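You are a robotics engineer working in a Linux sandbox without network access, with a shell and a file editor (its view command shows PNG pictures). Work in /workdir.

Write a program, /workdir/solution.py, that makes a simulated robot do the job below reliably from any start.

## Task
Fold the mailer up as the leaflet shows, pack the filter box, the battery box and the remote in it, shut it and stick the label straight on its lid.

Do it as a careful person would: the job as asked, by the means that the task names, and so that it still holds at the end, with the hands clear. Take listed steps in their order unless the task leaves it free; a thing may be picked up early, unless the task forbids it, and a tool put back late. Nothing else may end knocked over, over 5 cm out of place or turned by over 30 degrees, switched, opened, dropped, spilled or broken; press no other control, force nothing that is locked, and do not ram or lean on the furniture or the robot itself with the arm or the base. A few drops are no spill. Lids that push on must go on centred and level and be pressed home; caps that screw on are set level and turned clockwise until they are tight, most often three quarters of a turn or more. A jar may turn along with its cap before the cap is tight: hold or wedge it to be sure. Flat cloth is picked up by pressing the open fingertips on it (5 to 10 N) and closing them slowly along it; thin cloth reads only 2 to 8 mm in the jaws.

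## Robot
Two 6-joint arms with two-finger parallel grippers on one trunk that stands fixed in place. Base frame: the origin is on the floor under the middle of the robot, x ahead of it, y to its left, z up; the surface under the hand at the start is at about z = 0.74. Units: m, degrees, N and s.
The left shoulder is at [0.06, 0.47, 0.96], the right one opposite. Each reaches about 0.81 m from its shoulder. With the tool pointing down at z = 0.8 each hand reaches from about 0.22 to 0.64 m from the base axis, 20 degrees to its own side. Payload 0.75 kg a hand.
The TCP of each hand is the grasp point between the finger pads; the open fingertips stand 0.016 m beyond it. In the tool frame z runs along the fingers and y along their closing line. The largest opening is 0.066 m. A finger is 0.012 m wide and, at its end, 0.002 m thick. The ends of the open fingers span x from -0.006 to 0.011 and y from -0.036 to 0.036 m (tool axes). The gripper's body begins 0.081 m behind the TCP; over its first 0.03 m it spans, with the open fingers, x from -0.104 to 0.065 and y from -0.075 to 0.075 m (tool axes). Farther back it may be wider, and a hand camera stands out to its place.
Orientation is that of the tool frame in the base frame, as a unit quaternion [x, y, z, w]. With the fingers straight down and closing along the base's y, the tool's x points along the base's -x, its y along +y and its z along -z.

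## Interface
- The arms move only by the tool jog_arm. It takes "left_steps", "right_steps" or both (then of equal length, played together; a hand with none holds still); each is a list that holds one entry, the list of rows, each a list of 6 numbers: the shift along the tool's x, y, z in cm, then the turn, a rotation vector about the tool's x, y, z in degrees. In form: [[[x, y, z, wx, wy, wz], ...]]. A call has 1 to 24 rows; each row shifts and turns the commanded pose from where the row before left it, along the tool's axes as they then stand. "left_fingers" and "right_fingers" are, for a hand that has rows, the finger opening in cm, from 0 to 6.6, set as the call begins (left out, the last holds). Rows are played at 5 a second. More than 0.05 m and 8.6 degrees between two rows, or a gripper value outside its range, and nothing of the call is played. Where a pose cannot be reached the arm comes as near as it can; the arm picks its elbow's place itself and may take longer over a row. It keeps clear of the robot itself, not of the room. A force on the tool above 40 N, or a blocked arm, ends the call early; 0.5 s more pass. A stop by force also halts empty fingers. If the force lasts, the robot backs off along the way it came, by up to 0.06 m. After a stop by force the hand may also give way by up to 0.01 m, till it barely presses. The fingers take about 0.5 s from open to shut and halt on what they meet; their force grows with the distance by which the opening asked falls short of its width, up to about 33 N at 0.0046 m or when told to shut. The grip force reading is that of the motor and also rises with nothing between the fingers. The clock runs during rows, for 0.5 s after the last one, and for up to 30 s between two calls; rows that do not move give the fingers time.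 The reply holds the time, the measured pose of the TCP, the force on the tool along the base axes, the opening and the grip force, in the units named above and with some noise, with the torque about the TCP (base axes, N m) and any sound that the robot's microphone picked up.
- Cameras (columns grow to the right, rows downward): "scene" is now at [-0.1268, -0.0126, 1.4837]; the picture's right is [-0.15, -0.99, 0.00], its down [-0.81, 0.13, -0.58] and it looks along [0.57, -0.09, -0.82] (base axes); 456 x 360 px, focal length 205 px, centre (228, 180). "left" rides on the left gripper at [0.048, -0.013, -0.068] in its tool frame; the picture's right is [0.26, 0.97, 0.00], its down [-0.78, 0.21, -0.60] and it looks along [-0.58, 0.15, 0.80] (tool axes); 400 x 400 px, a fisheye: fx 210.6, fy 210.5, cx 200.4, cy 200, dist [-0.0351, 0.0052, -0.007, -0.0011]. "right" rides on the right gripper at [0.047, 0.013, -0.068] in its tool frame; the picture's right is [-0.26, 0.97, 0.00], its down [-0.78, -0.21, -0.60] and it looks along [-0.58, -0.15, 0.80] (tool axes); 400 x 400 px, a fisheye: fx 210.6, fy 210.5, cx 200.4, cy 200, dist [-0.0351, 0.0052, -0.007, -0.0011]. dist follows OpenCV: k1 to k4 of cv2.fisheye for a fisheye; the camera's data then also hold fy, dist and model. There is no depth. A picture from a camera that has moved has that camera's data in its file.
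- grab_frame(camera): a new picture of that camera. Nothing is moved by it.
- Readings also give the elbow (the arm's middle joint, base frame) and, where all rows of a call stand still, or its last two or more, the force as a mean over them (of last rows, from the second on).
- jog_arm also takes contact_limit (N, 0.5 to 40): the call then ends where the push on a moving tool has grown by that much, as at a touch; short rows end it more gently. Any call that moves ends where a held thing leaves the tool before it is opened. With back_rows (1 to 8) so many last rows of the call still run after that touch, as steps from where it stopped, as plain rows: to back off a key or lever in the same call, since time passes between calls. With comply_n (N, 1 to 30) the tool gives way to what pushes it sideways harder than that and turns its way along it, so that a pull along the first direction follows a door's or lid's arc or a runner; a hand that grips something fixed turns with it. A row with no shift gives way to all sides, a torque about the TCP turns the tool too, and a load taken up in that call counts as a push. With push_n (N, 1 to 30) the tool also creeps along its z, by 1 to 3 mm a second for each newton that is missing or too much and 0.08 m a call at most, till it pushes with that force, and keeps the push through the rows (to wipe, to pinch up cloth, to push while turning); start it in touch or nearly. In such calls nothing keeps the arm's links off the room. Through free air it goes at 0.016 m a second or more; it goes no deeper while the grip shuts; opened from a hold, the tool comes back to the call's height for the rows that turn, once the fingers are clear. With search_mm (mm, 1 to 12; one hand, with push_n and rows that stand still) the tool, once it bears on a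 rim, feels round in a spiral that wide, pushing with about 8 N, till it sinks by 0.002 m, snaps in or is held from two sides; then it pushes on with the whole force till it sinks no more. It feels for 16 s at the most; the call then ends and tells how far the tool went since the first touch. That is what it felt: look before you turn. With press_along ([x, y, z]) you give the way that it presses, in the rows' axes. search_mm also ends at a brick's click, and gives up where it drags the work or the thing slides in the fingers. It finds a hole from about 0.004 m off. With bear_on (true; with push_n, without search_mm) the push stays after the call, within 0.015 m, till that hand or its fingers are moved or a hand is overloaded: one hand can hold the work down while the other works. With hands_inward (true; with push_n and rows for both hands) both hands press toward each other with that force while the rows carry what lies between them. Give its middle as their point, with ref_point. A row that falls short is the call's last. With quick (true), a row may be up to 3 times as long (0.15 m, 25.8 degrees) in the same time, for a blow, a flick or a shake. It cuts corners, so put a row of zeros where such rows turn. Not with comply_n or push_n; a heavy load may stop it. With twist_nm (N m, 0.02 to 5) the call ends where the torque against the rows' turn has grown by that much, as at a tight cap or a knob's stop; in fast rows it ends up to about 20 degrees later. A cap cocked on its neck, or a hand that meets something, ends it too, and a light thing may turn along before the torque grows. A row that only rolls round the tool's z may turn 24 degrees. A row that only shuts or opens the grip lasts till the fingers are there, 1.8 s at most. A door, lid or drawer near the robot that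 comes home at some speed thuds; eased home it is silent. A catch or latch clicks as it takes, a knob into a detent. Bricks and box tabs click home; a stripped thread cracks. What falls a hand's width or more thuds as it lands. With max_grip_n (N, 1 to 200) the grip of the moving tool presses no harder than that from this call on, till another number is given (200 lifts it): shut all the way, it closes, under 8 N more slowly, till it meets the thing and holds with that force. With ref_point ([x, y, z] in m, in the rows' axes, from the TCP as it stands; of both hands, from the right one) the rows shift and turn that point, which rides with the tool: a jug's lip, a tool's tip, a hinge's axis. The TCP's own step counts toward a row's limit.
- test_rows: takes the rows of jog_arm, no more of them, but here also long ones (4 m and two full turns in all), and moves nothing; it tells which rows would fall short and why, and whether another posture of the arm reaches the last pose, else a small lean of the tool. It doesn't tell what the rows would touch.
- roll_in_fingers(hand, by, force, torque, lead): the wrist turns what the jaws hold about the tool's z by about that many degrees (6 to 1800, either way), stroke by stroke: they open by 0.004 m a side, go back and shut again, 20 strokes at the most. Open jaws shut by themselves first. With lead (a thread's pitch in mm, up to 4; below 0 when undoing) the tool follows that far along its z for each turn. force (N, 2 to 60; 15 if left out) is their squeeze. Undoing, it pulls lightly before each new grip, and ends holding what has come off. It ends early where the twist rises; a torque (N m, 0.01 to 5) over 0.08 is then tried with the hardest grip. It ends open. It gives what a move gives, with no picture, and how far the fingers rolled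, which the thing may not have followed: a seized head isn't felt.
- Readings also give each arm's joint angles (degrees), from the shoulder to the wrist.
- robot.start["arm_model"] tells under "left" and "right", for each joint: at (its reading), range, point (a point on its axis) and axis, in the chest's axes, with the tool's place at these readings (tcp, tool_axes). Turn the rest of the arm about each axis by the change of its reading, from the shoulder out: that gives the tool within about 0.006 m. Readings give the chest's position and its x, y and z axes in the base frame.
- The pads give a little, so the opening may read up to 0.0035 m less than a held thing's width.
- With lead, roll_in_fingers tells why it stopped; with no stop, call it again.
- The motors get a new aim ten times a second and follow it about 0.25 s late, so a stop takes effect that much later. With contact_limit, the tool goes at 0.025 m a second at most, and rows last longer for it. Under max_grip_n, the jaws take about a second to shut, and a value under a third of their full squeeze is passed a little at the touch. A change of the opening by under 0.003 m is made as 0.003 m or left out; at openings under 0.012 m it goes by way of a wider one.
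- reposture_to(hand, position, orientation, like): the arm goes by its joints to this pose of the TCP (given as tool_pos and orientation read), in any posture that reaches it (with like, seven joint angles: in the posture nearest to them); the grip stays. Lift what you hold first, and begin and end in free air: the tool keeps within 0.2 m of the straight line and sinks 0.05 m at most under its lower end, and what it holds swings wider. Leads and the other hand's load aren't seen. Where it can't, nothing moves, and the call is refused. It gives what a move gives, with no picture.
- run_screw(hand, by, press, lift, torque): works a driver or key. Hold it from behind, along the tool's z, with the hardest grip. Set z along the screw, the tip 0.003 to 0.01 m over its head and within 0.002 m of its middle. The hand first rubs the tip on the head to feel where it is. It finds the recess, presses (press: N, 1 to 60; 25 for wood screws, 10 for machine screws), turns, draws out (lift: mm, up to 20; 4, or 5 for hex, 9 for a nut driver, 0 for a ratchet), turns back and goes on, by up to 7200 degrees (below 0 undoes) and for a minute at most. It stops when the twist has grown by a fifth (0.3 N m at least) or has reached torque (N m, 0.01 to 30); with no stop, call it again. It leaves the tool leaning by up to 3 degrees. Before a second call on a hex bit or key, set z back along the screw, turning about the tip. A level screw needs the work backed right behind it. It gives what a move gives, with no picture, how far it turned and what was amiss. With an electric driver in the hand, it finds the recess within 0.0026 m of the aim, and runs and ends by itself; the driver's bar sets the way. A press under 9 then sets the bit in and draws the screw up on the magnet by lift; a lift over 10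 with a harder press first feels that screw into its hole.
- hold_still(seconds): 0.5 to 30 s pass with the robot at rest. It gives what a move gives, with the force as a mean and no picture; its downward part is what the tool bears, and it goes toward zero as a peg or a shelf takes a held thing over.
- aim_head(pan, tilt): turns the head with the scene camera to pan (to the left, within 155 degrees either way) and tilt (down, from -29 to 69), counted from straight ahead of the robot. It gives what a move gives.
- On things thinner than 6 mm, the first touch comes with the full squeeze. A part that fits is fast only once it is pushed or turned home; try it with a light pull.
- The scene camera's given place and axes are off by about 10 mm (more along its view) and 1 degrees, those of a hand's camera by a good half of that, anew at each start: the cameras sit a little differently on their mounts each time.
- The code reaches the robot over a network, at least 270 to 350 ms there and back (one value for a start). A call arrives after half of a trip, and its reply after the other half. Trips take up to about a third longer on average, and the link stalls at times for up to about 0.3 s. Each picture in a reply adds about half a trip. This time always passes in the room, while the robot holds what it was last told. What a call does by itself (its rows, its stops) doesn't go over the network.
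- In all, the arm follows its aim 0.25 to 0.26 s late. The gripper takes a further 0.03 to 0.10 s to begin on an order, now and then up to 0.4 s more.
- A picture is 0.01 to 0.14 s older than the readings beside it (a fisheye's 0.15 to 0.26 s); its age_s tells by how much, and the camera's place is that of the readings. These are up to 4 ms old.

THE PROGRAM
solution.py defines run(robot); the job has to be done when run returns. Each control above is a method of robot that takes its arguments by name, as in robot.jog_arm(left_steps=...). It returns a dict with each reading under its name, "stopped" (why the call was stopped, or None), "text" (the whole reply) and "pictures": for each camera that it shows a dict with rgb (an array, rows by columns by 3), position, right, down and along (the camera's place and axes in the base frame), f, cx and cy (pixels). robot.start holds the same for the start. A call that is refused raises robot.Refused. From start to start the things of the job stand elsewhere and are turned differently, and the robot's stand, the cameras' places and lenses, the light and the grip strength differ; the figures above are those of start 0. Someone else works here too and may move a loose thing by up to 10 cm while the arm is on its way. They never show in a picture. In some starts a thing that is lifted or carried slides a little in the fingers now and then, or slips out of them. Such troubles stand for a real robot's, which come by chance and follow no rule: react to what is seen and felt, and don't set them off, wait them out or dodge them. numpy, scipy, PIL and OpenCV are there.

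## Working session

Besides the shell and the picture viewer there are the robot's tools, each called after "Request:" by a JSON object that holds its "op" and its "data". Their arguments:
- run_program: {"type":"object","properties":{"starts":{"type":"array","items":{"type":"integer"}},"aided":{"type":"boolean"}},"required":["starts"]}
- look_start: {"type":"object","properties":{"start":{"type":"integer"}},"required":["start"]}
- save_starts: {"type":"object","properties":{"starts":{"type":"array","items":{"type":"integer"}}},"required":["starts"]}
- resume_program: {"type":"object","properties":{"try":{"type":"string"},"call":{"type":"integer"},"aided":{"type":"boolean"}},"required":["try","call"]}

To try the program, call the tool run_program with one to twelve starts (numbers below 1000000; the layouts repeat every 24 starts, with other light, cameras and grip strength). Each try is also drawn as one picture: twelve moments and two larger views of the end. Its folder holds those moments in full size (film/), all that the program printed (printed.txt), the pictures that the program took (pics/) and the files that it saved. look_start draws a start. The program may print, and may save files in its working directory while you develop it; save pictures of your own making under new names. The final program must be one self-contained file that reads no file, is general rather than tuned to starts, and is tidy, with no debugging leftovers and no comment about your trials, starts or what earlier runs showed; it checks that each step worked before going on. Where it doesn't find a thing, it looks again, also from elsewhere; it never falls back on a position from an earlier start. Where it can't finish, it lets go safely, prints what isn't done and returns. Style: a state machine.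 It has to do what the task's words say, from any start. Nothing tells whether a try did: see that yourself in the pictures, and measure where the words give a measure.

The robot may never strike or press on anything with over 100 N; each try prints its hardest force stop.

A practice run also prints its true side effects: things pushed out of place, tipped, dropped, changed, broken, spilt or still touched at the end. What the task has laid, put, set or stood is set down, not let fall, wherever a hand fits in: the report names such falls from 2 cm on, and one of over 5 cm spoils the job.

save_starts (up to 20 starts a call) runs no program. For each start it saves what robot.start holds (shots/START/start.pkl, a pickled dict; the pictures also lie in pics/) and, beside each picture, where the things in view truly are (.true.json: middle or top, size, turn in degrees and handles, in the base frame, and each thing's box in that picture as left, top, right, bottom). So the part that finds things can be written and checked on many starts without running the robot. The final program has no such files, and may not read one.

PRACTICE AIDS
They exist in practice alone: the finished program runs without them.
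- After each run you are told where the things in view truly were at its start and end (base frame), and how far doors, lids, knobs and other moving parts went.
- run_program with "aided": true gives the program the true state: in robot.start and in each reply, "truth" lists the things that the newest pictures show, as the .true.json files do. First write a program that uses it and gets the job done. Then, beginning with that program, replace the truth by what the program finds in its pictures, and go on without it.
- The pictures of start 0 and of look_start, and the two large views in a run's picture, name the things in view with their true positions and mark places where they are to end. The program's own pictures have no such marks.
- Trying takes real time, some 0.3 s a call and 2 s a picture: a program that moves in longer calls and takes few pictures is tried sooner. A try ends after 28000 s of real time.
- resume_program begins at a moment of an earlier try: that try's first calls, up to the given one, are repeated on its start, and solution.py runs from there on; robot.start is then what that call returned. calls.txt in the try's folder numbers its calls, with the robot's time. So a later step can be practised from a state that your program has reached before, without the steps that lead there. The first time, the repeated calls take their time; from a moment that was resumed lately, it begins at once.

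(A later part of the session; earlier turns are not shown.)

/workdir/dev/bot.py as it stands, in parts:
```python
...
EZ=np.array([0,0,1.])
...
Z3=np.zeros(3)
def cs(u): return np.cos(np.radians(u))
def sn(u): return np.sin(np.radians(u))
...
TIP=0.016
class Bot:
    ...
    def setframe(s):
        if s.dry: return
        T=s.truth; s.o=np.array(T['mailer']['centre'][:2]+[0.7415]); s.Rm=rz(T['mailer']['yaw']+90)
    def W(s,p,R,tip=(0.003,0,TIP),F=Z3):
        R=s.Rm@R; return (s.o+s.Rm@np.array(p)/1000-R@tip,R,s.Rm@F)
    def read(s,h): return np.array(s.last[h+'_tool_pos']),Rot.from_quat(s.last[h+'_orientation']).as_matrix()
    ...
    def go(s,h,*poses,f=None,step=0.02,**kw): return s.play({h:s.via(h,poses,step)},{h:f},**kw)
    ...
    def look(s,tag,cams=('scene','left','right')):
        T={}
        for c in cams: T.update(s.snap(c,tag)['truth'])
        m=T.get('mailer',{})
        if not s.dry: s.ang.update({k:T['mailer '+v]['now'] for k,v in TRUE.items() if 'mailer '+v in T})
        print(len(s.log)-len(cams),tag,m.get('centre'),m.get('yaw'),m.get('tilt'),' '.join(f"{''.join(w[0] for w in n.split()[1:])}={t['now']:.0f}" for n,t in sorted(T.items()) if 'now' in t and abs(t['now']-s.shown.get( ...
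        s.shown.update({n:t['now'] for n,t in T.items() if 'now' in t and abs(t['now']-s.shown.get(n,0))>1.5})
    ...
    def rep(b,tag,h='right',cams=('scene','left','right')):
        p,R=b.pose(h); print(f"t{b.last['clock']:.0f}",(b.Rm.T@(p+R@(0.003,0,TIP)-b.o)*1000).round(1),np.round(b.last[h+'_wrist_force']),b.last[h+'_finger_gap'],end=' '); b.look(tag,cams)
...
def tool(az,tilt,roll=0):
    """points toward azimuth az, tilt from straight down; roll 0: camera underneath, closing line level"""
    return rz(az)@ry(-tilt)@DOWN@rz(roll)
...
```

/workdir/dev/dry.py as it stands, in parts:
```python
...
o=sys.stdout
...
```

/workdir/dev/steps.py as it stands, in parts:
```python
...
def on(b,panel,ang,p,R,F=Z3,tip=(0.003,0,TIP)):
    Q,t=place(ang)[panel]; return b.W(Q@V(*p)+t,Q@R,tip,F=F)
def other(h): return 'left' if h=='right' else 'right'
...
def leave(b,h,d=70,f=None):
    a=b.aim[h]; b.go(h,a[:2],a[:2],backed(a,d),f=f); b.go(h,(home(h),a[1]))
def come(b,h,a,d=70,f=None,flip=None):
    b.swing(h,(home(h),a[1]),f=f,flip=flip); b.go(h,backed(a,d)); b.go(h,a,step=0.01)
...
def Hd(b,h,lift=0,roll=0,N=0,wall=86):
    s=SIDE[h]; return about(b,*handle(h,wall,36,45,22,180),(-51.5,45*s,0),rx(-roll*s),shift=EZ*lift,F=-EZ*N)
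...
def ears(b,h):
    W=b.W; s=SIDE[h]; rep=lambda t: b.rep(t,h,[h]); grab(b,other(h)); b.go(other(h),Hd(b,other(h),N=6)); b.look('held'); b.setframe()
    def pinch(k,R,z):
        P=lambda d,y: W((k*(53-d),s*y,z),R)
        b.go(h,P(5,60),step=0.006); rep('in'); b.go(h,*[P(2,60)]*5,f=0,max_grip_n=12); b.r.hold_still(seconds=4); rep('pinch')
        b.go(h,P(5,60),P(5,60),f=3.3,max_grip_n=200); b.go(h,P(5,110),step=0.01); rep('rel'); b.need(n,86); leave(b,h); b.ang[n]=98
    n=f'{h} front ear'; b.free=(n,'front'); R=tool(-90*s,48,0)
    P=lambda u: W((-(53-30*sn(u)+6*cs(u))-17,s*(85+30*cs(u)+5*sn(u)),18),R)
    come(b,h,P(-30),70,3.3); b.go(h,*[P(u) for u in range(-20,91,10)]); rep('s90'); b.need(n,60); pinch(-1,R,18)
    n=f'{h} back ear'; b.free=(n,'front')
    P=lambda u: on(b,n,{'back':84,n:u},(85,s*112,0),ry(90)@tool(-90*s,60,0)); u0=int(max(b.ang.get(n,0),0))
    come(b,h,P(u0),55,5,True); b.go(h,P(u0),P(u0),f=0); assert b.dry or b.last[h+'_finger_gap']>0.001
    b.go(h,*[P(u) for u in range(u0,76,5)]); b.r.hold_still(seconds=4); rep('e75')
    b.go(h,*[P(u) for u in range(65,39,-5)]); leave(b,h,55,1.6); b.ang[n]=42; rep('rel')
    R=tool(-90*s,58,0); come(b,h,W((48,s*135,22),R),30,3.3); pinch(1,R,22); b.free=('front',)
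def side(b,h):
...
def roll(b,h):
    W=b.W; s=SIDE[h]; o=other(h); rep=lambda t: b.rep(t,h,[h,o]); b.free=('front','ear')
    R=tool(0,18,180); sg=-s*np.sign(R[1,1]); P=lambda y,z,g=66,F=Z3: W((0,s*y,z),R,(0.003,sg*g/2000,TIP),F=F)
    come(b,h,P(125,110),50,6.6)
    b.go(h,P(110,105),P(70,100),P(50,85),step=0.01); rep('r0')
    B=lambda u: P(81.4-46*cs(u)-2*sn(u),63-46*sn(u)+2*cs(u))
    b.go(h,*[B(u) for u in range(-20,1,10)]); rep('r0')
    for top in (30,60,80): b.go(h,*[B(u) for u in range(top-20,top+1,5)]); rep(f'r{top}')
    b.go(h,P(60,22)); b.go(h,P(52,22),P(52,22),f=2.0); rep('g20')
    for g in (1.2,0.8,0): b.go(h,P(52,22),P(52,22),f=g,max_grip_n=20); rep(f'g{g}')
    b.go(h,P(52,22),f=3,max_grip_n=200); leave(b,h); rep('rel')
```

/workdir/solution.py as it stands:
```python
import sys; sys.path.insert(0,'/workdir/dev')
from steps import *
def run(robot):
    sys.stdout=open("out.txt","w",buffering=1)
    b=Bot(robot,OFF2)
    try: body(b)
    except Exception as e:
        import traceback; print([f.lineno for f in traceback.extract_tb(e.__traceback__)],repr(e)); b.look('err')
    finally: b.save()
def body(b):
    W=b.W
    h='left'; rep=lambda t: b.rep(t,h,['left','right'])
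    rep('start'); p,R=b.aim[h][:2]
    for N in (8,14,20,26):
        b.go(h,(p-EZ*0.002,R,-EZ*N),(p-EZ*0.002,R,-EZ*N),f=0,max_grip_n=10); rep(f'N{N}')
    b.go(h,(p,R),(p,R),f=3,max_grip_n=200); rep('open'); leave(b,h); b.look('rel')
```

View /workdir/viz/a.png

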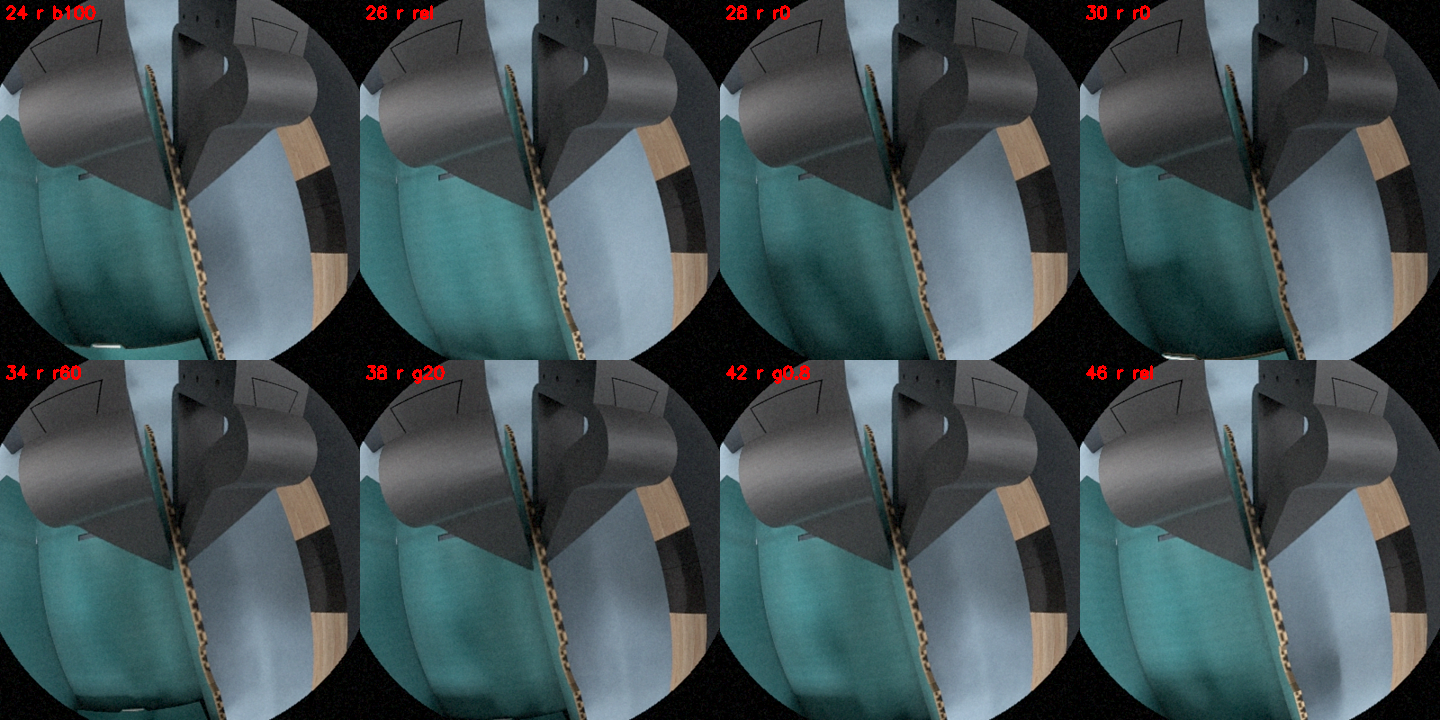

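View /workdir/runs/036_start2/film.png

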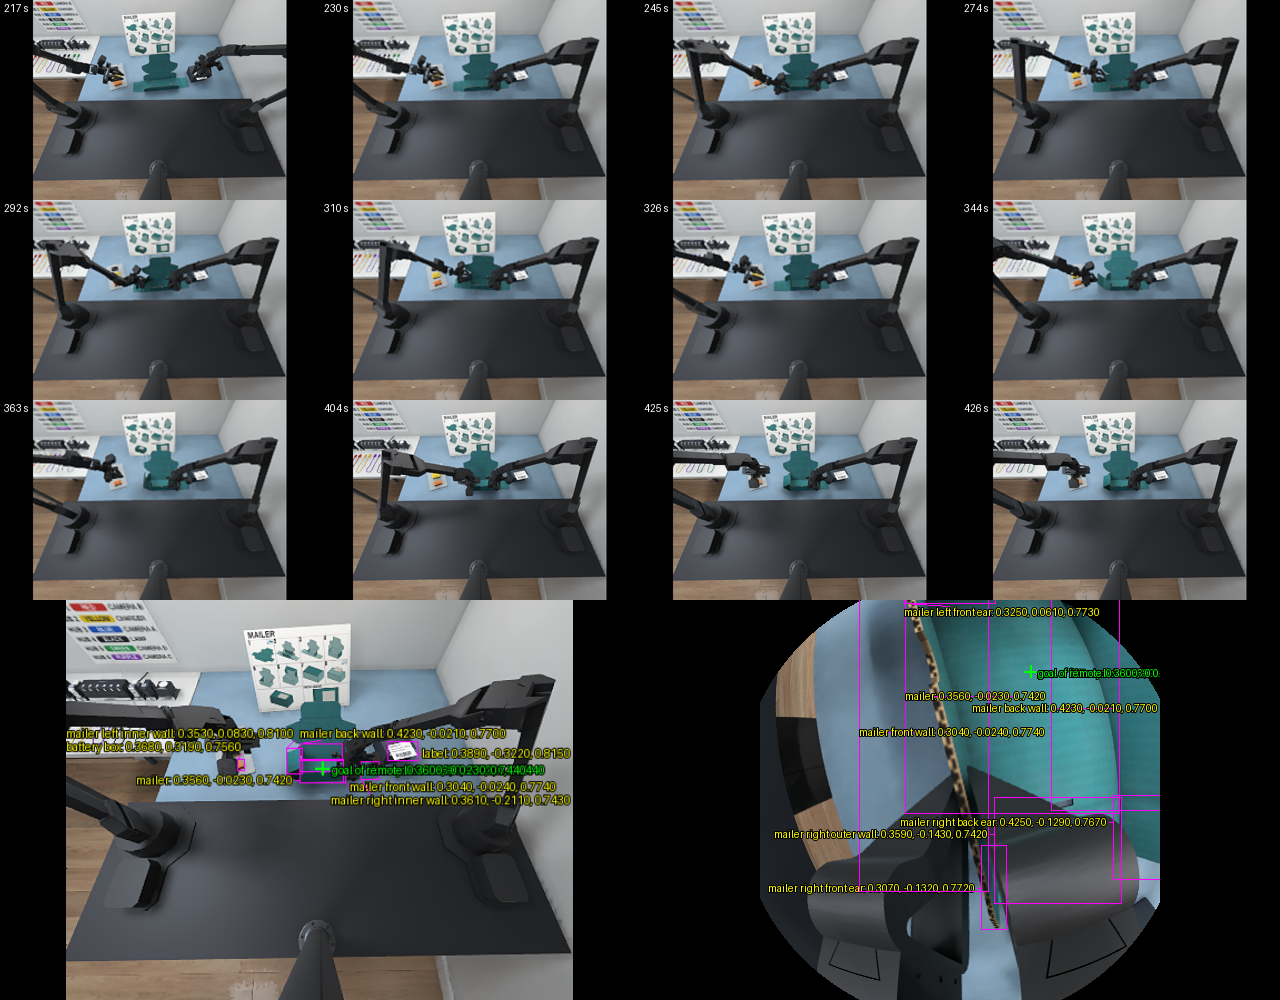

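```bash
cd /workdir && python - <<'EOF'
s=open('dev/steps.py').read()
s=s.replace("""    for g in (1.2,0.8,0): b.go(h,P(52,22),P(52,22),f=g,max_grip_n=20); rep(f'g{g}')
""","""    b.go(h,P(52,22),P(52,22),f=0,max_grip_n=8); rep('g0')
    for N in (8,14,20,26): b.go(h,*[P(52,20,F=-EZ*N)]*2); rep(f'N{N}')
""").replace("W((48,s*135,22),R)","W((52,s*135,22),R)").replace("b.go(h,P(5,60),step=0.006); rep('in')","b.go(h,P(2,110)); rep('in0'); b.go(h,P(2,90)); rep('in1'); b.go(h,P(5,60),step=0.006); rep('in')")
open('dev/steps.py','w').write(s)
EOF
dev/mq <<'EOF'
b.ang.update(front=84,back=82); b.ang['left back ear']=15; ears(b,'left'); side(b,'left'); roll(b,'left')
EOF
```

```text
(no output)
```

Request:
{"op": "resume_program", "data": {"try": "032_start2", "call": 116, "aided": true}}

```text
start 2: the program ran to its end; ended at 424 s after 133 calls; force stops 0; side effects: spares mailer front is still touched; picture: runs/037_start2/film.png
truly, at the start (base frame, m): mailer middle [0.347, 0.01, 0.741], turned -69.0 degrees; filter box middle [0.444, 0.343, 0.756], turned 108.0 degrees; mailer inside top [0.351, 0.011, 0.743], turned -69.0 degrees; battery box middle [0.368, 0.319, 0.756], turned 115.0 degrees; remote middle [0.518, 0.367, 0.756], turned 102.0 degrees; label middle [0.389, -0.322, 0.815], turned -76.0 degrees; order board middle [0.449, 0.345, 0.744], turned 108.0 degrees; mailer left lid wing middle [0.465, 0.162, 0.741], turned to 0.0 degrees (shut 90.0, open 0.0); mailer left back ear middle [0.385, 0.139, 0.741], turned to 0.0 degrees (shut 90.0, open 0.0); mailer front wall middle [0.27, -0.02, 0.741], turned to 0.0 degrees (shut 90.0, open 0.0); mailer left inner wall middle [0.28, 0.186, 0.741], turned to -0.0 degrees (shut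 90.0, open 0.0); mailer left front ear middle [0.233, 0.081, 0.741], turned to -0.0 degrees (shut 90.0, open 0.0); mailer left wall top middle [0.292, 0.154, 0.741], turned to -0.0 degrees (shut 90.0, open 0.0); mailer right front ear middle [0.309, -0.12, 0.741], turned to -0.0 degrees (shut 90.0, open 0.0); mailer left outer wall middle [0.304, 0.122, 0.741], turned to -0.0 degrees (shut 90.0, open 0.0); mailer right outer wall middle [0.39, -0.102, 0.741], turned to -0.0 degrees (shut 90.0, open 0.0)
truly, at the end (base frame, m): mailer middle [0.355, -0.022, 0.741], turned -87.0 degrees; filter box middle [0.444, 0.343, 0.756], turned 108.0 degrees; mailer inside top [0.359, -0.021, 0.743], turned -87.0 degrees; battery box middle [0.368, 0.319, 0.756], turned 115.0 degrees; remote middle [0.518, 0.367, 0.756], turned 102.0 degrees; label middle [0.389, -0.322, 0.815], turned -76.0 degrees; mailer right front ear middle [0.309, -0.132, 0.772], turned to -1.0 degrees (shut 90.0, open 0.0); mailer front wall middle [0.303, -0.024, 0.773], turned to 89.5 degrees (shut 90.0, open 0.0); mailer right outer wall middle [0.361, -0.142, 0.742], turned to 0.7 degrees (shut 90.0, open 0.0); mailer right wall top middle [0.363, -0.176, 0.742], turned to 0.8 degrees (shut 90.0, open 0.0); mailer right back ear middle [0.418, -0.126, 0.771], turned to -1.1 degrees (shut 90.0, open 0.0); mailer back wall middle [0.412, -0.019, 0.773], turned to 78.9 degrees (shut 90.0, open 0.0); mailer left front ear middle [0.321, 0.062, 0.772], turned to 90.0 degrees (shut 90.0, open 0.0); mailer right lid wing middle [0.434, -0.118, 0.852], turned to 1.1 degrees (shut 90.0, open 0.0); mailer right inner wall middle [0.365, -0.21, 0.743], turned to 0.6 degrees (shut 90.0, open 0.0); mailer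 lid middle [0.429, -0.018, 0.852], turned to -0.8 degrees (shut 90.0, open 0.0)
truly, parts that move: mailer left lid wing turns from 90 (shut) to 0 (open) degrees: 0 at the start, -7 to 1.1 on the way, 1 at the end; mailer left back ear turns from 90 (shut) to 0 (open) degrees: 0 at the start, -1.5 to 172 on the way, 87.9 at the end; mailer front wall turns from 90 (shut) to 0 (open) degrees: 0 at the start, 0 to 89.8 on the way, 89.5 at the end; mailer left inner wall turns from 90 (shut) to 0 (open) degrees: -0 at the start, -0 to 120.1 on the way, 70.8 at the end; mailer left front ear turns from 90 (shut) to 0 (open) degrees: -0 at the start, -1.1 to 172 on the way, 90 at the end; mailer left wall top turns from 90 (shut) to 0 (open) degrees: -0 at the start, -0 to 73.8 on the way, 41.7 at the end; mailer right front ear turns from 90 (shut) to 0 (open) degrees: -0 at the start, -1.1 to -0 on the way, -1 at the end; mailer left outer wall turns from 90 (shut) to 0 (open) degrees: -0 at the start, -0.5 to 90.8 on the way, 51.7 at the end
```

```bash
cd /workdir && dev/o
```

```text
1 held [0.357, -0.022, 0.742] -86.0 0 bw=77 fw=86
t245 [-40.9  91.3  16. ] [-7.  9.  7.] 0.0328 4 s90 [0.358, -0.023, 0.742] -87.0 0 lfe=91
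t247 [-52.2 110.9  16.5] [  6.  -7. -10.] 0.0328 5 in0 [0.358, -0.023, 0.742] -87.0 0 lfe=45
t249 [-53.   92.3  15.7] [-8. 11.  6.] 0.0328 6 in1 [0.358, -0.023, 0.742] -87.0 0 lfe=82
t252 [-45.3  60.9  17. ] [-6. 10.  6.] 0.0328 7 in [0.358, -0.023, 0.742] -87.0 0 lfe=157
t254 [-47.8  61.   17. ] [ 7. -6. -4.] 0.0064 8 pinch [0.354, -0.021, 0.742] -85.0 0 lfe=172
t263 [-48.7 109.7  16.6] [  7.  -7. -11.] 0.0331 9 rel [0.355, -0.022, 0.742] -86.0 0 lfe=102
t287 [32.5 94.6 35.6] [-1. 11.  5.] 0.0017 10 e75 [0.354, -0.021, 0.742] -85.0 1 bw=84 lbe=74
t301 [ -1.8 252.7 144.3] [  9.  -6. -10.] 0.0157 11 rel [0.355, -0.022, 0.742] -86.0 0 bw=80
t312 [ 51.1 109.9  21.2] [-8.  6.  8.] 0.0328 12 in0 [0.355, -0.022, 0.742] -86.0 0 lbe=57
t313 [51.9 92.8 20.4] [-9.  8.  8.] 0.0328 13 in1 [0.356, -0.022, 0.742] -86.0 0 lbe=88
t316 [51.1 62.4 20.9] [-8.  9.  7.] 0.0331 14 in [0.359, -0.025, 0.742] -89.0 0 bw=86 lbe=129
t318 [54.9 62.1 21. ] [-7.  7.  6.] 0.0142 15 pinch [0.357, -0.024, 0.741] -87.0 0 bw=90 lbe=172 llw=-7 l=-2
t328 [ 46.6 111.1  19.1] [  9.  -7. -12.] 0.0328 16 rel [0.356, -0.023, 0.742] -86.0 0 bw=80 lbe=100 llw=1
t341 [ -0.6 235.6   7.9] [-7.  5.  7.] 0.0 17 tilted [0.355, -0.023, 0.759] -88.0 10 bw=78 fw=78 row=3
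t347 [  0.6 200.   14.7] [ -1.   4. -10.] 0.0 19 held [0.356, -0.027, 0.741] -88.0 0 fw=90 liw=11 low=11 lwt=12 row=1
t350 [ -1.  169.9  74.6] [  1.   2. -10.] 0.0 21 a45 [0.356, -0.026, 0.741] -88.0 0 liw=9 low=40 lwt=10
t354 [ -0.9  91.  111.1] [-7.  9.  3.] 0.0 23 a90 [0.357, -0.026, 0.741] -88.0 0 liw=6 low=85 lwt=7
t357 [-0.3 53.  95.8] [-8. 11.  6.] 0.0 25 b50 [0.357, -0.026, 0.741] -88.0 0 liw=13 low=91 lwt=35
t360 [ 0.6 38.4 60.4] [-0.  2.  7.] 0.0 27 b100 [0.357, -0.025, 0.741] -88.0 0 lbe=97 liw=35 lwt=73
t370 [ -7.  255.9 142.1] [11. -5. -6.] 0.0 29 rel [0.357, -0.025, 0.741] -88.0 0 lbe=89 liw=19
t386 [ 0.7 82.7 86.1] [-7. 14.  2.] 0.0658 31 r0 [0.357, -0.025, 0.741] -88.0 0 liw=24 low=81 lwt=56
t388 [ 1.  67.2 66.6] [-4.  8.  4.] 0.0658 33 r0 [0.357, -0.025, 0.741] -88.0 0 lbe=90 liw=32 low=89 lwt=63
t391 [-0.2 72.5 43. ] [ 0. -2.  8.] 0.0658 35 r30 [0.357, -0.025, 0.741] -88.0 0 liw=52 lwt=72
t394 [-0.3 88.4 25.8] [  6. -15.  -4.] 0.0661 37 r60 [0.357, -0.024, 0.741] -88.0 0 lfe=94 liw=83 lwt=67
t397 [ -1.7 100.5  19.2] [  7. -17.  -5.] 0.0661 39 r80 [0.356, -0.023, 0.741] -87.0 0 lfe=91 liw=102 lwt=63
t401 [-1.7 82.1 22.9] [-8. 12.  3.] 0.0203 41 g20 [0.354, -0.022, 0.741] -87.0 0 lfe=89 liw=106 lwt=60
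t403 [-0.8 83.9 22.5] [  6. -13.  -6.] 0.0154 43 g0 [0.355, -0.022, 0.742] -88.0 0 liw=112
t406 [-0.1 84.4 21.3] [-0. -3. 11.] 0.0139 45 N8 [0.355, -0.022, 0.741] -88.0 0 liw=114
t409 [ 0.4 86.6 19.1] [-1.  3. 11.] 0.0087 47 N14 [0.355, -0.022, 0.741] -88.0 0 liw=120
t412 [-0.1 86.7 17.8] [-1.  2. 12.] 0.009 49 N20 [0.355, -0.022, 0.741] -88.0 0 
t414 [-0.3 86.8 16.8] [ 4. -5. 18.] 0.0087 51 N26 [0.355, -0.022, 0.741] -88.0 0 
t423 [ -2.2 262.6 141.9] [  9. -10.  -4.] 0.0299 53 rel [0.355, -0.022, 0.741] -87.0 0 
249 424.0 s grab_frame
```

```bash
cd /workdir && awk '$2>368 && $2<378' runs/037_start2/calls.txt; cat >> dev/steps.py <<'EOF'
def roll(b,h):
    W=b.W; s=SIDE[h]; o=other(h); rep=lambda t: b.rep(t,h,[h]); b.free=('front','ear')
    R=tool(0,18,180); sg=-s*np.sign(R[1,1]); P=lambda y,z,g=66,F=Z3: W((0,s*y,z),R,(0.003,sg*g/2000,TIP),F=F)
    come(b,h,P(125,110),50,6.6)
    b.go(h,P(110,100),P(80,90),P(64,78),step=0.01); rep('r0')
    def B(u):
        r=np.interp(u,[-20,0,80],[22,24,52]); return P(81.4-r*cs(u)-2*sn(u),63-r*sn(u)+2*cs(u))
    b.go(h,*[B(u) for u in range(-20,1,10)]); rep('r0')
    for top in (20,40,60,80): b.go(h,*[B(u) for u in range(top-15,top+1,5)]); rep(f'r{top}')
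    b.go(h,P(66,14)); rep('back'); b.go(h,P(52,14),P(52,14),f=2.0); rep('g20')
    for g in (1.3,1.0,0): b.go(h,P(52,14),P(52,14),f=g,max_grip_n=20); rep(f'g{g}')
    leave(b,o,70,3); rep('free')
    R=tool(90*s,45,180); T=lambda z,N=0: W((-32,s*82,z),R,F=-EZ*N)
    b.go(h,P(52,14),f=3,max_grip_n=200); leave(b,h); rep('rel')
EOF
dev/mq <<'EOF'
b.look('s'); b.go('right',Hd(b,'right',N=8,wall=89)); roll(b,'left')
EOF
```

```text
204 370.3 s jog_arm
205 370.6 s grab_frame
206 371.0 s grab_frame
207 376.8 s jog_arm
```

```bash
cd /workdir && python - <<'EOF'
s=open('dev/steps.py').read()
s=s.replace("""    leave(b,o,70,3); rep('free')
    R=tool(90*s,45,180); T=lambda z,N=0: W((-32,s*82,z),R,F=-EZ*N)
""","")
open('dev/steps.py','w').write(s)
EOF
tail -14 dev/steps.py; cat solution.py | tail -3
```

```text
    for N in (8,14,20,26): b.go(h,*[P(52,20,F=-EZ*N)]*2); rep(f'N{N}')
    b.go(h,P(52,22),f=3,max_grip_n=200); leave(b,h); rep('rel')
def roll(b,h):
    W=b.W; s=SIDE[h]; o=other(h); rep=lambda t: b.rep(t,h,[h]); b.free=('front','ear')
    R=tool(0,18,180); sg=-s*np.sign(R[1,1]); P=lambda y,z,g=66,F=Z3: W((0,s*y,z),R,(0.003,sg*g/2000,TIP),F=F)
    come(b,h,P(125,110),50,6.6)
    b.go(h,P(110,100),P(80,90),P(64,78),step=0.01); rep('r0')
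    def B(u):
        r=np.interp(u,[-20,0,80],[22,24,52]); return P(81.4-r*cs(u)-2*sn(u),63-r*sn(u)+2*cs(u))
    b.go(h,*[B(u) for u in range(-20,1,10)]); rep('r0')
    for top in (20,40,60,80): b.go(h,*[B(u) for u in range(top-15,top+1,5)]); rep(f'r{top}')
    b.go(h,P(66,14)); rep('back'); b.go(h,P(52,14),P(52,14),f=2.0); rep('g20')
    for g in (1.3,1.0,0): b.go(h,P(52,14),P(52,14),f=g,max_grip_n=20); rep(f'g{g}')
    b.go(h,P(52,14),f=3,max_grip_n=200); leave(b,h); rep('rel')
def body(b):
    W=b.W
    b.look('s'); b.go('right',Hd(b,'right',N=8,wall=89)); roll(b,'left')
```

Request:
{"op": "resume_program", "data": {"try": "037_start2", "call": 206, "aided": true}}

```text
start 2: the program ran to its end; ended at 422 s after 39 calls; force stops 0; side effects: spares mailer front is still touched; picture: runs/038_start2/film.png
truly, at the start (base frame, m): mailer middle [0.347, 0.01, 0.741], turned -69.0 degrees; filter box middle [0.444, 0.343, 0.756], turned 108.0 degrees; mailer inside top [0.351, 0.011, 0.743], turned -69.0 degrees; battery box middle [0.368, 0.319, 0.756], turned 115.0 degrees; remote middle [0.518, 0.367, 0.756], turned 102.0 degrees; label middle [0.389, -0.322, 0.815], turned -76.0 degrees; order board middle [0.449, 0.345, 0.744], turned 108.0 degrees; mailer left lid wing middle [0.465, 0.162, 0.741], turned to 0.0 degrees (shut 90.0, open 0.0); mailer left back ear middle [0.385, 0.139, 0.741], turned to 0.0 degrees (shut 90.0, open 0.0); mailer front wall middle [0.27, -0.02, 0.741], turned to 0.0 degrees (shut 90.0, open 0.0); mailer left inner wall middle [0.28, 0.186, 0.741], turned to -0.0 degrees (shut 90.0, open 0.0); mailer left front ear middle [0.233, 0.081, 0.741], turned to -0.0 degrees (shut 90.0, open 0.0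); mailer left wall top middle [0.292, 0.154, 0.741], turned to -0.0 degrees (shut 90.0, open 0.0); mailer right front ear middle [0.309, -0.12, 0.741], turned to -0.0 degrees (shut 90.0, open 0.0); mailer left outer wall middle [0.304, 0.122, 0.741], turned to -0.0 degrees (shut 90.0, open 0.0); mailer right outer wall middle [0.39, -0.102, 0.741], turned to -0.0 degrees (shut 90.0, open 0.0)
truly, at the end (base frame, m): mailer middle [0.352, -0.025, 0.743], turned -89.0 degrees; filter box middle [0.444, 0.343, 0.756], turned 108.0 degrees; mailer inside top [0.356, -0.025, 0.744], turned -89.0 degrees; battery box middle [0.368, 0.319, 0.756], turned 115.0 degrees; remote middle [0.518, 0.367, 0.756], turned 102.0 degrees; label middle [0.389, -0.322, 0.815], turned -76.0 degrees; mailer right front ear middle [0.301, -0.134, 0.772], turned to -1.0 degrees (shut 90.0, open 0.0); mailer front wall middle [0.3, -0.027, 0.774], turned to 89.4 degrees (shut 90.0, open 0.0); mailer right outer wall middle [0.353, -0.145, 0.742], turned to 0.8 degrees (shut 90.0, open 0.0); mailer right wall top middle [0.354, -0.18, 0.742], turned to 0.8 degrees (shut 90.0, open 0.0); mailer right back ear middle [0.411, -0.132, 0.771], turned to -1.1 degrees (shut 90.0, open 0.0); mailer back wall middle [0.409, -0.025, 0.774], turned to 79.0 degrees (shut 90.0, open 0.0); mailer left front ear middle [0.321, 0.059, 0.774], turned to 90.0 degrees (shut 90.0, open 0.0); mailer right lid wing middle [0.427, -0.126, 0.852], turned to 1.1 degrees (shut 90.0, open 0.0); mailer right inner wall middle [0.354, -0.214, 0.743], turned to 0.6 degrees (shut 90.0, open 0.0); mailer lid middle [0.426, -0.026, 0.853], turned to -0.8 degrees (shut 90.0, open 0.0)
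truly, parts that move: mailer left lid wing turns from 90 (shut) to 0 (open) degrees: 0 at the start, -6.5 to 1 on the way, 1 at the end; mailer left back ear turns from 90 (shut) to 0 (open) degrees: 0 at the start, -1.5 to 172 on the way, 87.5 at the end; mailer front wall turns from 90 (shut) to 0 (open) degrees: 0 at the start, 0 to 89.6 on the way, 89.4 at the end; mailer left inner wall turns from 90 (shut) to 0 (open) degrees: -0 at the start, -0 to 119.7 on the way, 70.5 at the end; mailer left front ear turns from 90 (shut) to 0 (open) degrees: -0 at the start, -1.1 to 172 on the way, 90 at the end; mailer left wall top turns from 90 (shut) to 0 (open) degrees: -0 at the start, -0.1 to 73.1 on the way, 41.3 at the end; mailer right front ear turns from 90 (shut) to 0 (open) degrees: -0 at the start, -1.1 to -0 on the way, -1 at the end; mailer left outer wall turns from 90 (shut) to 0 (open) degrees: -0 at the start, -0.4 to 91 on the way, 56 at the end
```

```bash
cd /workdir && dev/o
```

```text
1 s [0.358, -0.025, 0.742] -88.0 0 bw=76 fw=90 lbe=88 lfe=102 liw=20 low=51
t391 [ 0.5 96.2 79.3] [-7. 14.  1.] 0.0658 4 r0 [0.355, -0.027, 0.741] -89.0 0 liw=29 low=73 lwt=62
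t393 [ 0.4 87.9 66.6] [-6. 11.  6.] 0.0658 5 r0 [0.355, -0.028, 0.741] -89.0 0 lbe=90 liw=34 low=79 lwt=71
t395 [ 0.1 79.9 60.3] [-7. 10.  8.] 0.0658 6 r20 [0.354, -0.028, 0.741] -90.0 0 lbe=110 liw=44 low=87 lwt=63
t397 [ 1.6 77.3 50.4] [-0. -5. 15.] 0.0658 7 r40 [0.354, -0.028, 0.741] -90.0 0 bw=78 lbe=113 lfe=111 liw=81 low=91 lwt=38
t400 [ 0.3 89.6 25.1] [-0.  1.  6.] 0.0658 8 r60 [0.354, -0.028, 0.742] -89.0 0 lbe=89 lfe=94 liw=90 low=88 lwt=62
t402 [-0.7 99.4 13.5] [  6. -16.  -5.] 0.0661 9 r80 [0.353, -0.027, 0.742] -89.0 0 lfe=91 liw=100 lwt=65
t403 [ 0.7 97.2 13.8] [-7. 11.  4.] 0.0658 10 back [0.353, -0.027, 0.742] -89.0 0 
t406 [-1.  82.2 13.8] [-3.  3.  5.] 0.0197 11 g20 [0.351, -0.025, 0.742] -89.0 1 lfe=90 liw=107 lwt=62
   ! ['stopped in row 3 (left hand): the held thing left the tool; the commanded pose is now the measured one']
t410 [ 0.7 85.  13.1] [  8. -15.  -7.] 0.0113 12 g1.3 [0.352, -0.026, 0.742] -89.0 0 liw=117 low=90 lwt=61
t412 [ 0.5 85.8 13.2] [  9. -12.  -5.] 0.0087 13 g1.0 [0.352, -0.026, 0.742] -89.0 0 lwt=59
t414 [-0.3 85.7 13.2] [ 5. -6. -4.] 0.0081 14 g0 [0.352, -0.026, 0.742] -89.0 0 liw=120
t421 [-10.2 263.8 143.5] [  7. -10.  -4.] 0.0302 15 rel [0.352, -0.025, 0.743] -89.0 1 
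245 421.4 s grab_frame
```

```bash
cd /workdir
cat >> dev/steps.py <<'EOF'
def roll(b,h):
    W=b.W; s=SIDE[h]; o=other(h); rep=lambda t: b.rep(t,h,[h]); b.free=('front','ear')
    R=tool(0,18,180); sg=-s*np.sign(R[1,1]); P=lambda y,z,g=66,F=Z3: W((0,s*y,z),R,(0.003,sg*g/2000,TIP),F=F)
    leave(b,o,70,3); rep('free')
    K=lambda u,N=0: on(b,'back',{'back':u},(85,-s*72,0),ry(90)@tool(90*s,58,0),F=-EZ*N)
    come(b,o,K(78),90,4); b.go(o,K(78),K(78),f=0); b.go(o,K(91),K(91,8)); rep('held')
    come(b,h,P(125,110),50,6.6)
    b.go(h,P(110,105),P(70,100),P(50,85),step=0.01); rep('r0')
    def B(u):
        r=np.interp(u,[-20,30,80],[44,42,52]); return P(81.4-r*cs(u)-2*sn(u),63-r*sn(u)+2*cs(u))
    b.go(h,*[B(u) for u in range(-20,1,10)]); rep('r0')
    for top in (20,40,60,80): b.go(h,*[B(u) for u in range(top-15,top+1,5)]); rep(f'r{top}')
    b.go(h,P(66,14)); rep('back'); b.go(h,P(52,14),P(52,14),f=2.0); rep('g20')
    for g in (1.3,1.0): b.go(h,P(52,14),P(52,14),f=g,max_grip_n=12); rep(f'g{g}')
    for N in (14,26): b.go(h,*[P(52,12,F=-EZ*N)]*2); rep(f'N{N}')
EOF
```

```text
(no output)
```

Request:
{"op": "resume_program", "data": {"try": "037_start2", "call": 206, "aided": true}}

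```text
start 2: the program ran to its end; ended at 399 s after 18 calls; force stops 1, the hardest at 40 N; side effects: none; picture: runs/039_start2/film.png
truly, at the start (base frame, m): mailer middle [0.347, 0.01, 0.741], turned -69.0 degrees; filter box middle [0.444, 0.343, 0.756], turned 108.0 degrees; mailer inside top [0.351, 0.011, 0.743], turned -69.0 degrees; battery box middle [0.368, 0.319, 0.756], turned 115.0 degrees; remote middle [0.518, 0.367, 0.756], turned 102.0 degrees; label middle [0.389, -0.322, 0.815], turned -76.0 degrees; order board middle [0.449, 0.345, 0.744], turned 108.0 degrees; mailer left lid wing middle [0.465, 0.162, 0.741], turned to 0.0 degrees (shut 90.0, open 0.0); mailer left back ear middle [0.385, 0.139, 0.741], turned to 0.0 degrees (shut 90.0, open 0.0); mailer front wall middle [0.27, -0.02, 0.741], turned to 0.0 degrees (shut 90.0, open 0.0); mailer left inner wall middle [0.28, 0.186, 0.741], turned to -0.0 degrees (shut 90.0, open 0.0); mailer left front ear middle [0.233, 0.081, 0.741], turned to -0.0 degrees (shut 90.0, open 0.0); mailer left wall top middle [0.292, 0.154, 0.741], turned to -0.0 degrees (shut 90.0, open 0.0); mailer right front ear middle [0.309, -0.12, 0.741], turned to -0.0 degrees (shut 90.0, open 0.0); mailer left outer wall middle [0.304, 0.122, 0.741], turned to -0.0 degrees (shut 90.0, open 0.0); mailer right outer wall middle [0.39, -0.102, 0.741], turned to -0.0 degrees (shut 90.0, open 0.0)
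truly, at the end (base frame, m): mailer middle [0.357, -0.026, 0.741], turned -89.0 degrees; filter box middle [0.444, 0.343, 0.756], turned 108.0 degrees; mailer inside top [0.361, -0.026, 0.743], turned -89.0 degrees; battery box middle [0.368, 0.319, 0.756], turned 115.0 degrees; remote middle [0.518, 0.367, 0.756], turned 102.0 degrees; label middle [0.389, -0.322, 0.815], turned -76.0 degrees; mailer right lid wing middle [0.438, -0.125, 0.851], turned to 1.1 degrees (shut 90.0, open 0.0); mailer right back ear middle [0.418, -0.133, 0.771], turned to -1.1 degrees (shut 90.0, open 0.0); mailer right wall top middle [0.36, -0.181, 0.742], turned to 0.8 degrees (shut 90.0, open 0.0); mailer right outer wall middle [0.359, -0.146, 0.742], turned to 0.7 degrees (shut 90.0, open 0.0); mailer right inner wall middle [0.361, -0.215, 0.744], turned to 0.6 degrees (shut 90.0, open 0.0); mailer lid middle [0.436, -0.025, 0.851], turned to -0.8 degrees (shut 90.0, open 0.0); mailer right front ear middle [0.304, -0.135, 0.771], turned to -1.0 degrees (shut 90.0, open 0.0); mailer back wall middle [0.416, -0.025, 0.772], turned to 76.2 degrees (shut 90.0, open 0.0); label feeder middle [0.436, -0.311, 0.777], turned -76.0 degrees; mailer left inner wall middle [0.355, 0.091, 0.825], turned to 20.0 degrees (shut 90.0, open 0.0)
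truly, parts that move: mailer left lid wing turns from 90 (shut) to 0 (open) degrees: 0 at the start, 0 to 1 on the way, 1 at the end; mailer left back ear turns from 90 (shut) to 0 (open) degrees: 0 at the start, 0 to 87.8 on the way, 87.8 at the end; mailer front wall turns from 90 (shut) to 0 (open) degrees: 0 at the start, 0 to 89.6 on the way, 84 at the end; mailer left inner wall turns from 90 (shut) to 0 (open) degrees: -0 at the start, -0 to 20 on the way, 20 at the end; mailer left front ear turns from 90 (shut) to 0 (open) degrees: -0 at the start, -0 to 101.6 on the way, 101.6 at the end; mailer left wall top turns from 90 (shut) to 0 (open) degrees: -0 at the start, -0 to 40.9 on the way, 40.9 at the end; mailer right front ear turns from 90 (shut) to 0 (open) degrees: -0 at the start, -1 to -0 on the way, -1 at the end; mailer left outer wall turns from 90 (shut) to 0 (open) degrees: -0 at the start, -0 to 50.4 on the way, 50.4 at the end
```

```bash
cd /workdir && dev/o
```

```text
1 s [0.358, -0.025, 0.742] -88.0 0 bw=76 fw=90 lbe=88 lfe=102 liw=20
t382 [-16.8 259.1 142.5] [ 2. -1. -1.] 0.0 4 free [0.357, -0.026, 0.741] -89.0 0 low=50 lwt=41
   ! ['stops so far: 1, the hardest at 40 N', 'stopped in row 7 (right hand): the force on the tool passed its limit at 40 N (the readings are from after the stop); the commanded pose is now the measured one']
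[6, 12, 138, 48, 97, 65] Exception('stopped')
5 err [0.357, -0.026, 0.741] -89.0 0 
224 398.7 s grab_frame
```

```bash
cd /workdir && cat dev/dry.py dev/coll.py dev/lay.py; dev/mk "back(b); b.ang.update(front=84,back=82); ears(b,'left'); side(b,'left')" "b.look('s'); roll(b,'left')"
```

```text
import sys,pickle,json,runpy,os,traceback; sys.path.insert(0,'/workdir/dev')
from coll import *
o=sys.stdout
class Fake:
    Refused=RuntimeError; dry=True; seen={}
    def __init__(s,st):
        s.start=pickle.load(open(f'/workdir/shots/{st}/start.pkl','rb')); T={}
        for c in ['scene','left','right']:
            for t in json.load(open(f'/workdir/shots/{st}/pics/000_{c}.true.json'))['things']: T[t['name']]=t
        s.start['truth']=list(T.values()); s.d=dict(s.start); s.d['text']='clock'; s.P={}; s.off={h:np.zeros(6) for h in HANDS}
        for h in HANDS: s.put(h,np.array(s.d[h+'_tool_pos']),Rot.from_quat(s.d[h+'_orientation']).as_matrix())
    def q(s,h): return np.delete(s.d[h+'_joint angles'],2)
    def put(s,h,p,R):
        s.P[h]=(p,R); q0=s.q(h); Q=[ik(h,p,R,f) for f in (0,1)]
        q=min(Q,key=lambda q:np.abs(q-q0).sum())
        s.d[h+'_tool_pos']=list(p); s.d[h+'_orientation']=list(Rot.from_matrix(R).as_quat()); s.d[h+'_joint angles']=list(np.insert(q,2,0))
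    def reposture_to(s,hand,position,orientation,like=None): s.d[hand+'_joint angles']=like; s.put(hand,np.array(position),Rot.from_quat(orientation).as_matrix()); return dict(s.d)
    def jog_arm(s,**k):
        worst={}
        for h in HANDS:
            if h+'_fingers' in k: s.d[h+'_finger_gap']=k[h+'_fingers']/100
        for i in range(max(len(k.get(h+'_steps',[[]])[0]) for h in HANDS)):
            c={}
            for h in HANDS:
                if h+'_steps' not in k: continue
                r=k[h+'_steps'][0][i]
                assert np.linalg.norm(r[:3])<5 and np.linalg.norm(r[3:])<8.6,r
                p,R=s.P[h]; q0=s.q(h); s.put(h,p+R@r[:3]/100,R@turn(r[3:])); q=s.q(h)
                if q[2]<40: c[h[0]+'-elbow']=(round(q[2]-40),'')
                if abs(q[4])<12: c[h[0]+'-sing']=(round(abs(q[4])-12),'')
                if q[1]>66: c[h[0]+'-q2']=(round(70-q[1]),'')
                if abs(q-q0).max()>25: c[h[0]+'-jump']=(-round(abs(q-q0).max()),f'q5={q[4]:.0f}')
            S={h:(*fk(h,s.q(h)+s.off[h])[:2],s.d[h+'_finger_gap']*1000) for h in HANDS}
            if s.bot.mute: continue
            c.update(check(S)); c.update(check_box(S,s.bot)); c={k:v for k,v in c.items() if 'items' not in k and 'feeder' not in k}
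            for n,v in c.items():
                if v[0]<8 and (n not in worst or v<worst[n]): worst[n]=v
        worst={k:v for k,v in worst.items() if s.seen.get(k)!=v}; s.seen.update(worst)
        if worst: print([f.lineno for f in traceback.extract_stack() if os.path.basename(f.filename) in('solution.py','steps.py')][-2:],worst,file=o)
        return dict(s.d)
    def grab_frame(s,camera): return s.start
    def hold_still(s,**k): return dict(s.d)
    aim_head=hold_still
os.chdir('/tmp'); sys.stdout=open('/tmp/dry.txt','w')
try: runpy.run_path('/workdir/solution.py')['run'](Fake(int(sys.argv[1]))); print('dry ok',file=o)
except Exception as e:
    print([f'{os.path.basename(f.filename)}:{f.lineno}' for f in traceback.extract_tb(e.__traceback__)],repr(e),file=o)
from kin import *
from scipy.spatial import ConvexHull
import itertools,functools
def box(x,y,z): return np.array(list(itertools.product(x,y,z)),float)
@functools.lru_cache(None)
def pieces(g):
    P={}
    for s in (1,-1):
        P['f+' if s>0 else 'f-']=np.vstack([box((-3,9),(s*g/2,s*(g/2+2)),(16,)),box((-26,26),(s*g/2,s*(g/2+27)),(-46,)),box((-20,20),(s*g/2,s*(g/2+27)),(-80,))])
    P['rail']=box((-24,24),(-77,77),(-80,-110)); P['cam']=box((24,65),(-22,22),(-72,-105)); P['brk']=box((-115,-24),(-24,24),(-90,-150)); P['wrist']=box((-30,30),(-30,30),(-110,-215))
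    out={}
    for n,V in P.items():
        H=ConvexHull(V); E={tuple(sorted((s[i],s[i-1]))) for s in H.simplices for i in range(3)}
        out[n]=(V,np.unique(H.equations.round(6),axis=0),np.vstack([np.linspace(V[a],V[b],int(np.linalg.norm(V[a]-V[b])/10)+2) for a,b in E]))
    return out
def check(S):
    """S: hand -> (p m,R,gap mm). returns {what: (clearance mm, part)}"""
    o={}
    def put(k,d,n):
        if k not in o or d<o[k][0]: o[k]=(round(float(d)),n)
    for h,(p,R,g) in S.items():
        for n,(V,eq,pts) in pieces(round(g)).items():
            X=pts@R.T+p*1000
            if n[0]!='f': put(h[0]+'-table',X[:,2].min()-740,n)
            put(h[0]+'-plate',np.maximum(X[:,0]-185,X[:,2]-833).min(),n)
            put(h[0]+'-feeder',np.maximum(X[:,1]+255,X[:,2]-818).min(),n); put(h[0]+'-items',np.maximum(200-X[:,1],X[:,2]-766).min(),n)
            for h2,(p2,R2,g2) in S.items():
                if h2==h or np.linalg.norm(p-p2)>0.4: continue
                Y=(X-p2*1000)@R2
                for n2,(_,eq2,_) in pieces(round(g2)).items(): put('hands',(Y@eq2[:,:3].T+eq2[:,3]).max(1).min(),f'{h[0]}.{n}/{n2}')
    return o
from mailer import PANELS,place
import cv2
def _pts(poly):
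    P=np.array(poly,np.float32); g=[(x,y) for x in np.arange(P[:,0].min(),P[:,0].max(),10) for y in np.arange(P[:,1].min(),P[:,1].max(),10) if cv2.pointPolygonTest(P,(float(x),float(y)),False)>0]
    e=[np.linspace(a,c,int(np.linalg.norm(a-c)/6)+2) for a,c in zip(P,np.roll(P,1,0))]
    X=np.vstack(e+([g] if g else [])); return np.c_[X,np.zeros(len(X))]
PTS={n:_pts(v[3]) for n,v in PANELS.items()}
def check_box(S,b):
    o={}; T=place(b.ang)
    for pn,X in PTS.items():
        if any(k in pn for k in b.free): continue
        Q,t=T[pn]; X=(X@Q.T+t)
        if X[:,2].max()<5: continue
        X=X@b.Rm.T+b.o*1000
        for h,(p,R,g) in S.items():
            Y=(X-p*1000)@R
            for n,(_,eq,_) in pieces(round(g)).items():
                d=(Y@eq[:,:3].T+eq[:,3]).max(1).min(); k=f'{h[0]}:{pn}'
                if d<8 and (k not in o or d<o[k][0]): o[k]=(round(float(d)),n)
    return o
import json,cv2,numpy as np,sys
sys.path.insert(0,'/workdir/dev')
from mailer import *
def layout(st):
    T={}
    for c in ['scene','left','right']:
        for t in json.load(open(f'/workdir/shots/{st}/pics/000_{c}.true.json'))['things']: T[t['name']]=t
    return T
def rect(t): return (np.array([[1,1],[1,-1],[-1,-1],[-1,1]])*t['size'][:2]/2)@rz(t['yaw'])[:2,:2].T+t['centre'][:2]
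if __name__=='__main__':
    ims=[]
    for st in range(24):
        T=layout(st); im=np.full((180,330,3),255,np.uint8); px=lambda P: np.int32(np.c_[(0.52-P[:,1])*300,(0.72-P[:,0])*300]*8)
        for x in (0.185,0.4): cv2.polylines(im,[px(np.array([[x,-1],[x,1]]))],0,(190,190,190),1,16,3)
        cv2.polylines(im,[px(np.array([[0,0],[1,0.]]))],0,(190,190,190),1,16,3)
        for s in (1,-1): cv2.circle(im,tuple(map(int,px(np.array([[.06,.47*s]]))[0])),int(.575*2400),(255,180,180),1,16,3)
        m=T['mailer']
        for n,v in PANELS.items(): cv2.polylines(im,[px(np.array(v[3])/1000@rz(m['yaw']+90)[:2,:2].T+m['centre'][:2])],1,(130,130,0),1,16,3)
        for n in ['order board','filter box','battery box','remote','label']:
            if n in T: cv2.polylines(im,[px(rect(T[n]))],1,(0,0,200),1,16,3)
        cv2.putText(im,str(st),(3,15),0,.5,(0,0,0)); im[-1]=0; im[:,-1]=0; ims.append(im)
    cv2.imwrite('/workdir/viz/a.png',np.vstack([np.hstack(ims[i:i+4]) for i in range(0,24,4)]))
[138, 48] {'r:right wing': (2, 'brk')}
[8, 138] {'r:back': (-4, 'f+'), 'r:lid': (2, 'f+'), 'r:right wing': (-8, 'f+')}
[8, 138] {'r:back': (-4, 'f-'), 'r:lid': (-3, 'f-'), 'r:right wing': (-13, 'f-')}
[139, 48] {'r:back': (0, 'f-'), 'r:right wing': (-4, 'f-')}
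dry ok
```

```bash
cd /workdir && sed -i "s/if 'items' not in k and 'feeder' not in k}/if 'items' not in k}/" dev/dry.py && python - <<'EOF'
s=open('dev/steps.py').read()
s=s.replace("""    leave(b,o,70,3); rep('free')
    K=lambda u,N=0: on(b,'back',{'back':u},(85,-s*72,0),ry(90)@tool(90*s,58,0),F=-EZ*N)
    come(b,o,K(78),90,4)""","""    b.o[1]=0.05; b.o[0]=0.33; b.go(o,Hd(b,o,2),step=0.01); leave(b,o,70,3); b.look('free'); b.setframe()
    K=lambda u,N=0: on(b,'back',{'back':u},(82,-s*72,0),ry(90)@tool(90*s,60,0),F=-EZ*N)
    come(b,o,K(78),80,4)""")
open('dev/steps.py','w').write(s)
EOF
dev/mk "back(b); b.ang.update(front=84,back=78); ears(b,'left'); side(b,'left')" "b.look('s'); roll(b,'left')"
```

```text
[138, 48] {'r:right wing': (3, 'brk')}
[8, 138] {'r:back': (-2, 'f+'), 'r:lid': (4, 'f+'), 'r:right wing': (-2, 'f+')}
[8, 138] {'r:back': (-4, 'f-'), 'r:lid': (-3, 'f-'), 'r:right wing': (-12, 'f-')}
[139, 48] {'r:back': (2, 'f-'), 'r:right wing': (0, 'f-')}
[8, 144] {'l-plate': (-5, 'brk')}
[8, 144] {'l-plate': (-9, 'brk')}
[8, 145] {'l-plate': (-8, 'brk')}
[8, 147] {'l-plate': (-11, 'brk')}
[8, 147] {'l-plate': (-17, 'brk')}
dry ok
```

```bash
cd /workdir && sed -i 's/b.o\[0\]=0.33; b.go(o,Hd(b,o,2)/b.o[0]=0.355; b.go(o,Hd(b,o,2)/' dev/steps.py && dev/mk "back(b); b.ang.update(front=84,back=78); ears(b,'left'); side(b,'left')" "b.look('s'); roll(b,'left')"
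```

```text
[138, 48] {'r:right wing': (3, 'brk')}
[8, 138] {'r:back': (-2, 'f+'), 'r:lid': (4, 'f+'), 'r:right wing': (-2, 'f+')}
[8, 138] {'r:back': (-4, 'f-'), 'r:lid': (-3, 'f-'), 'r:right wing': (-13, 'f-')}
[139, 48] {'r:back': (2, 'f-'), 'r:right wing': (-1, 'f-')}
[8, 147] {'l-plate': (7, 'brk')}
[8, 147] {'l-plate': (2, 'brk')}
dry ok
```

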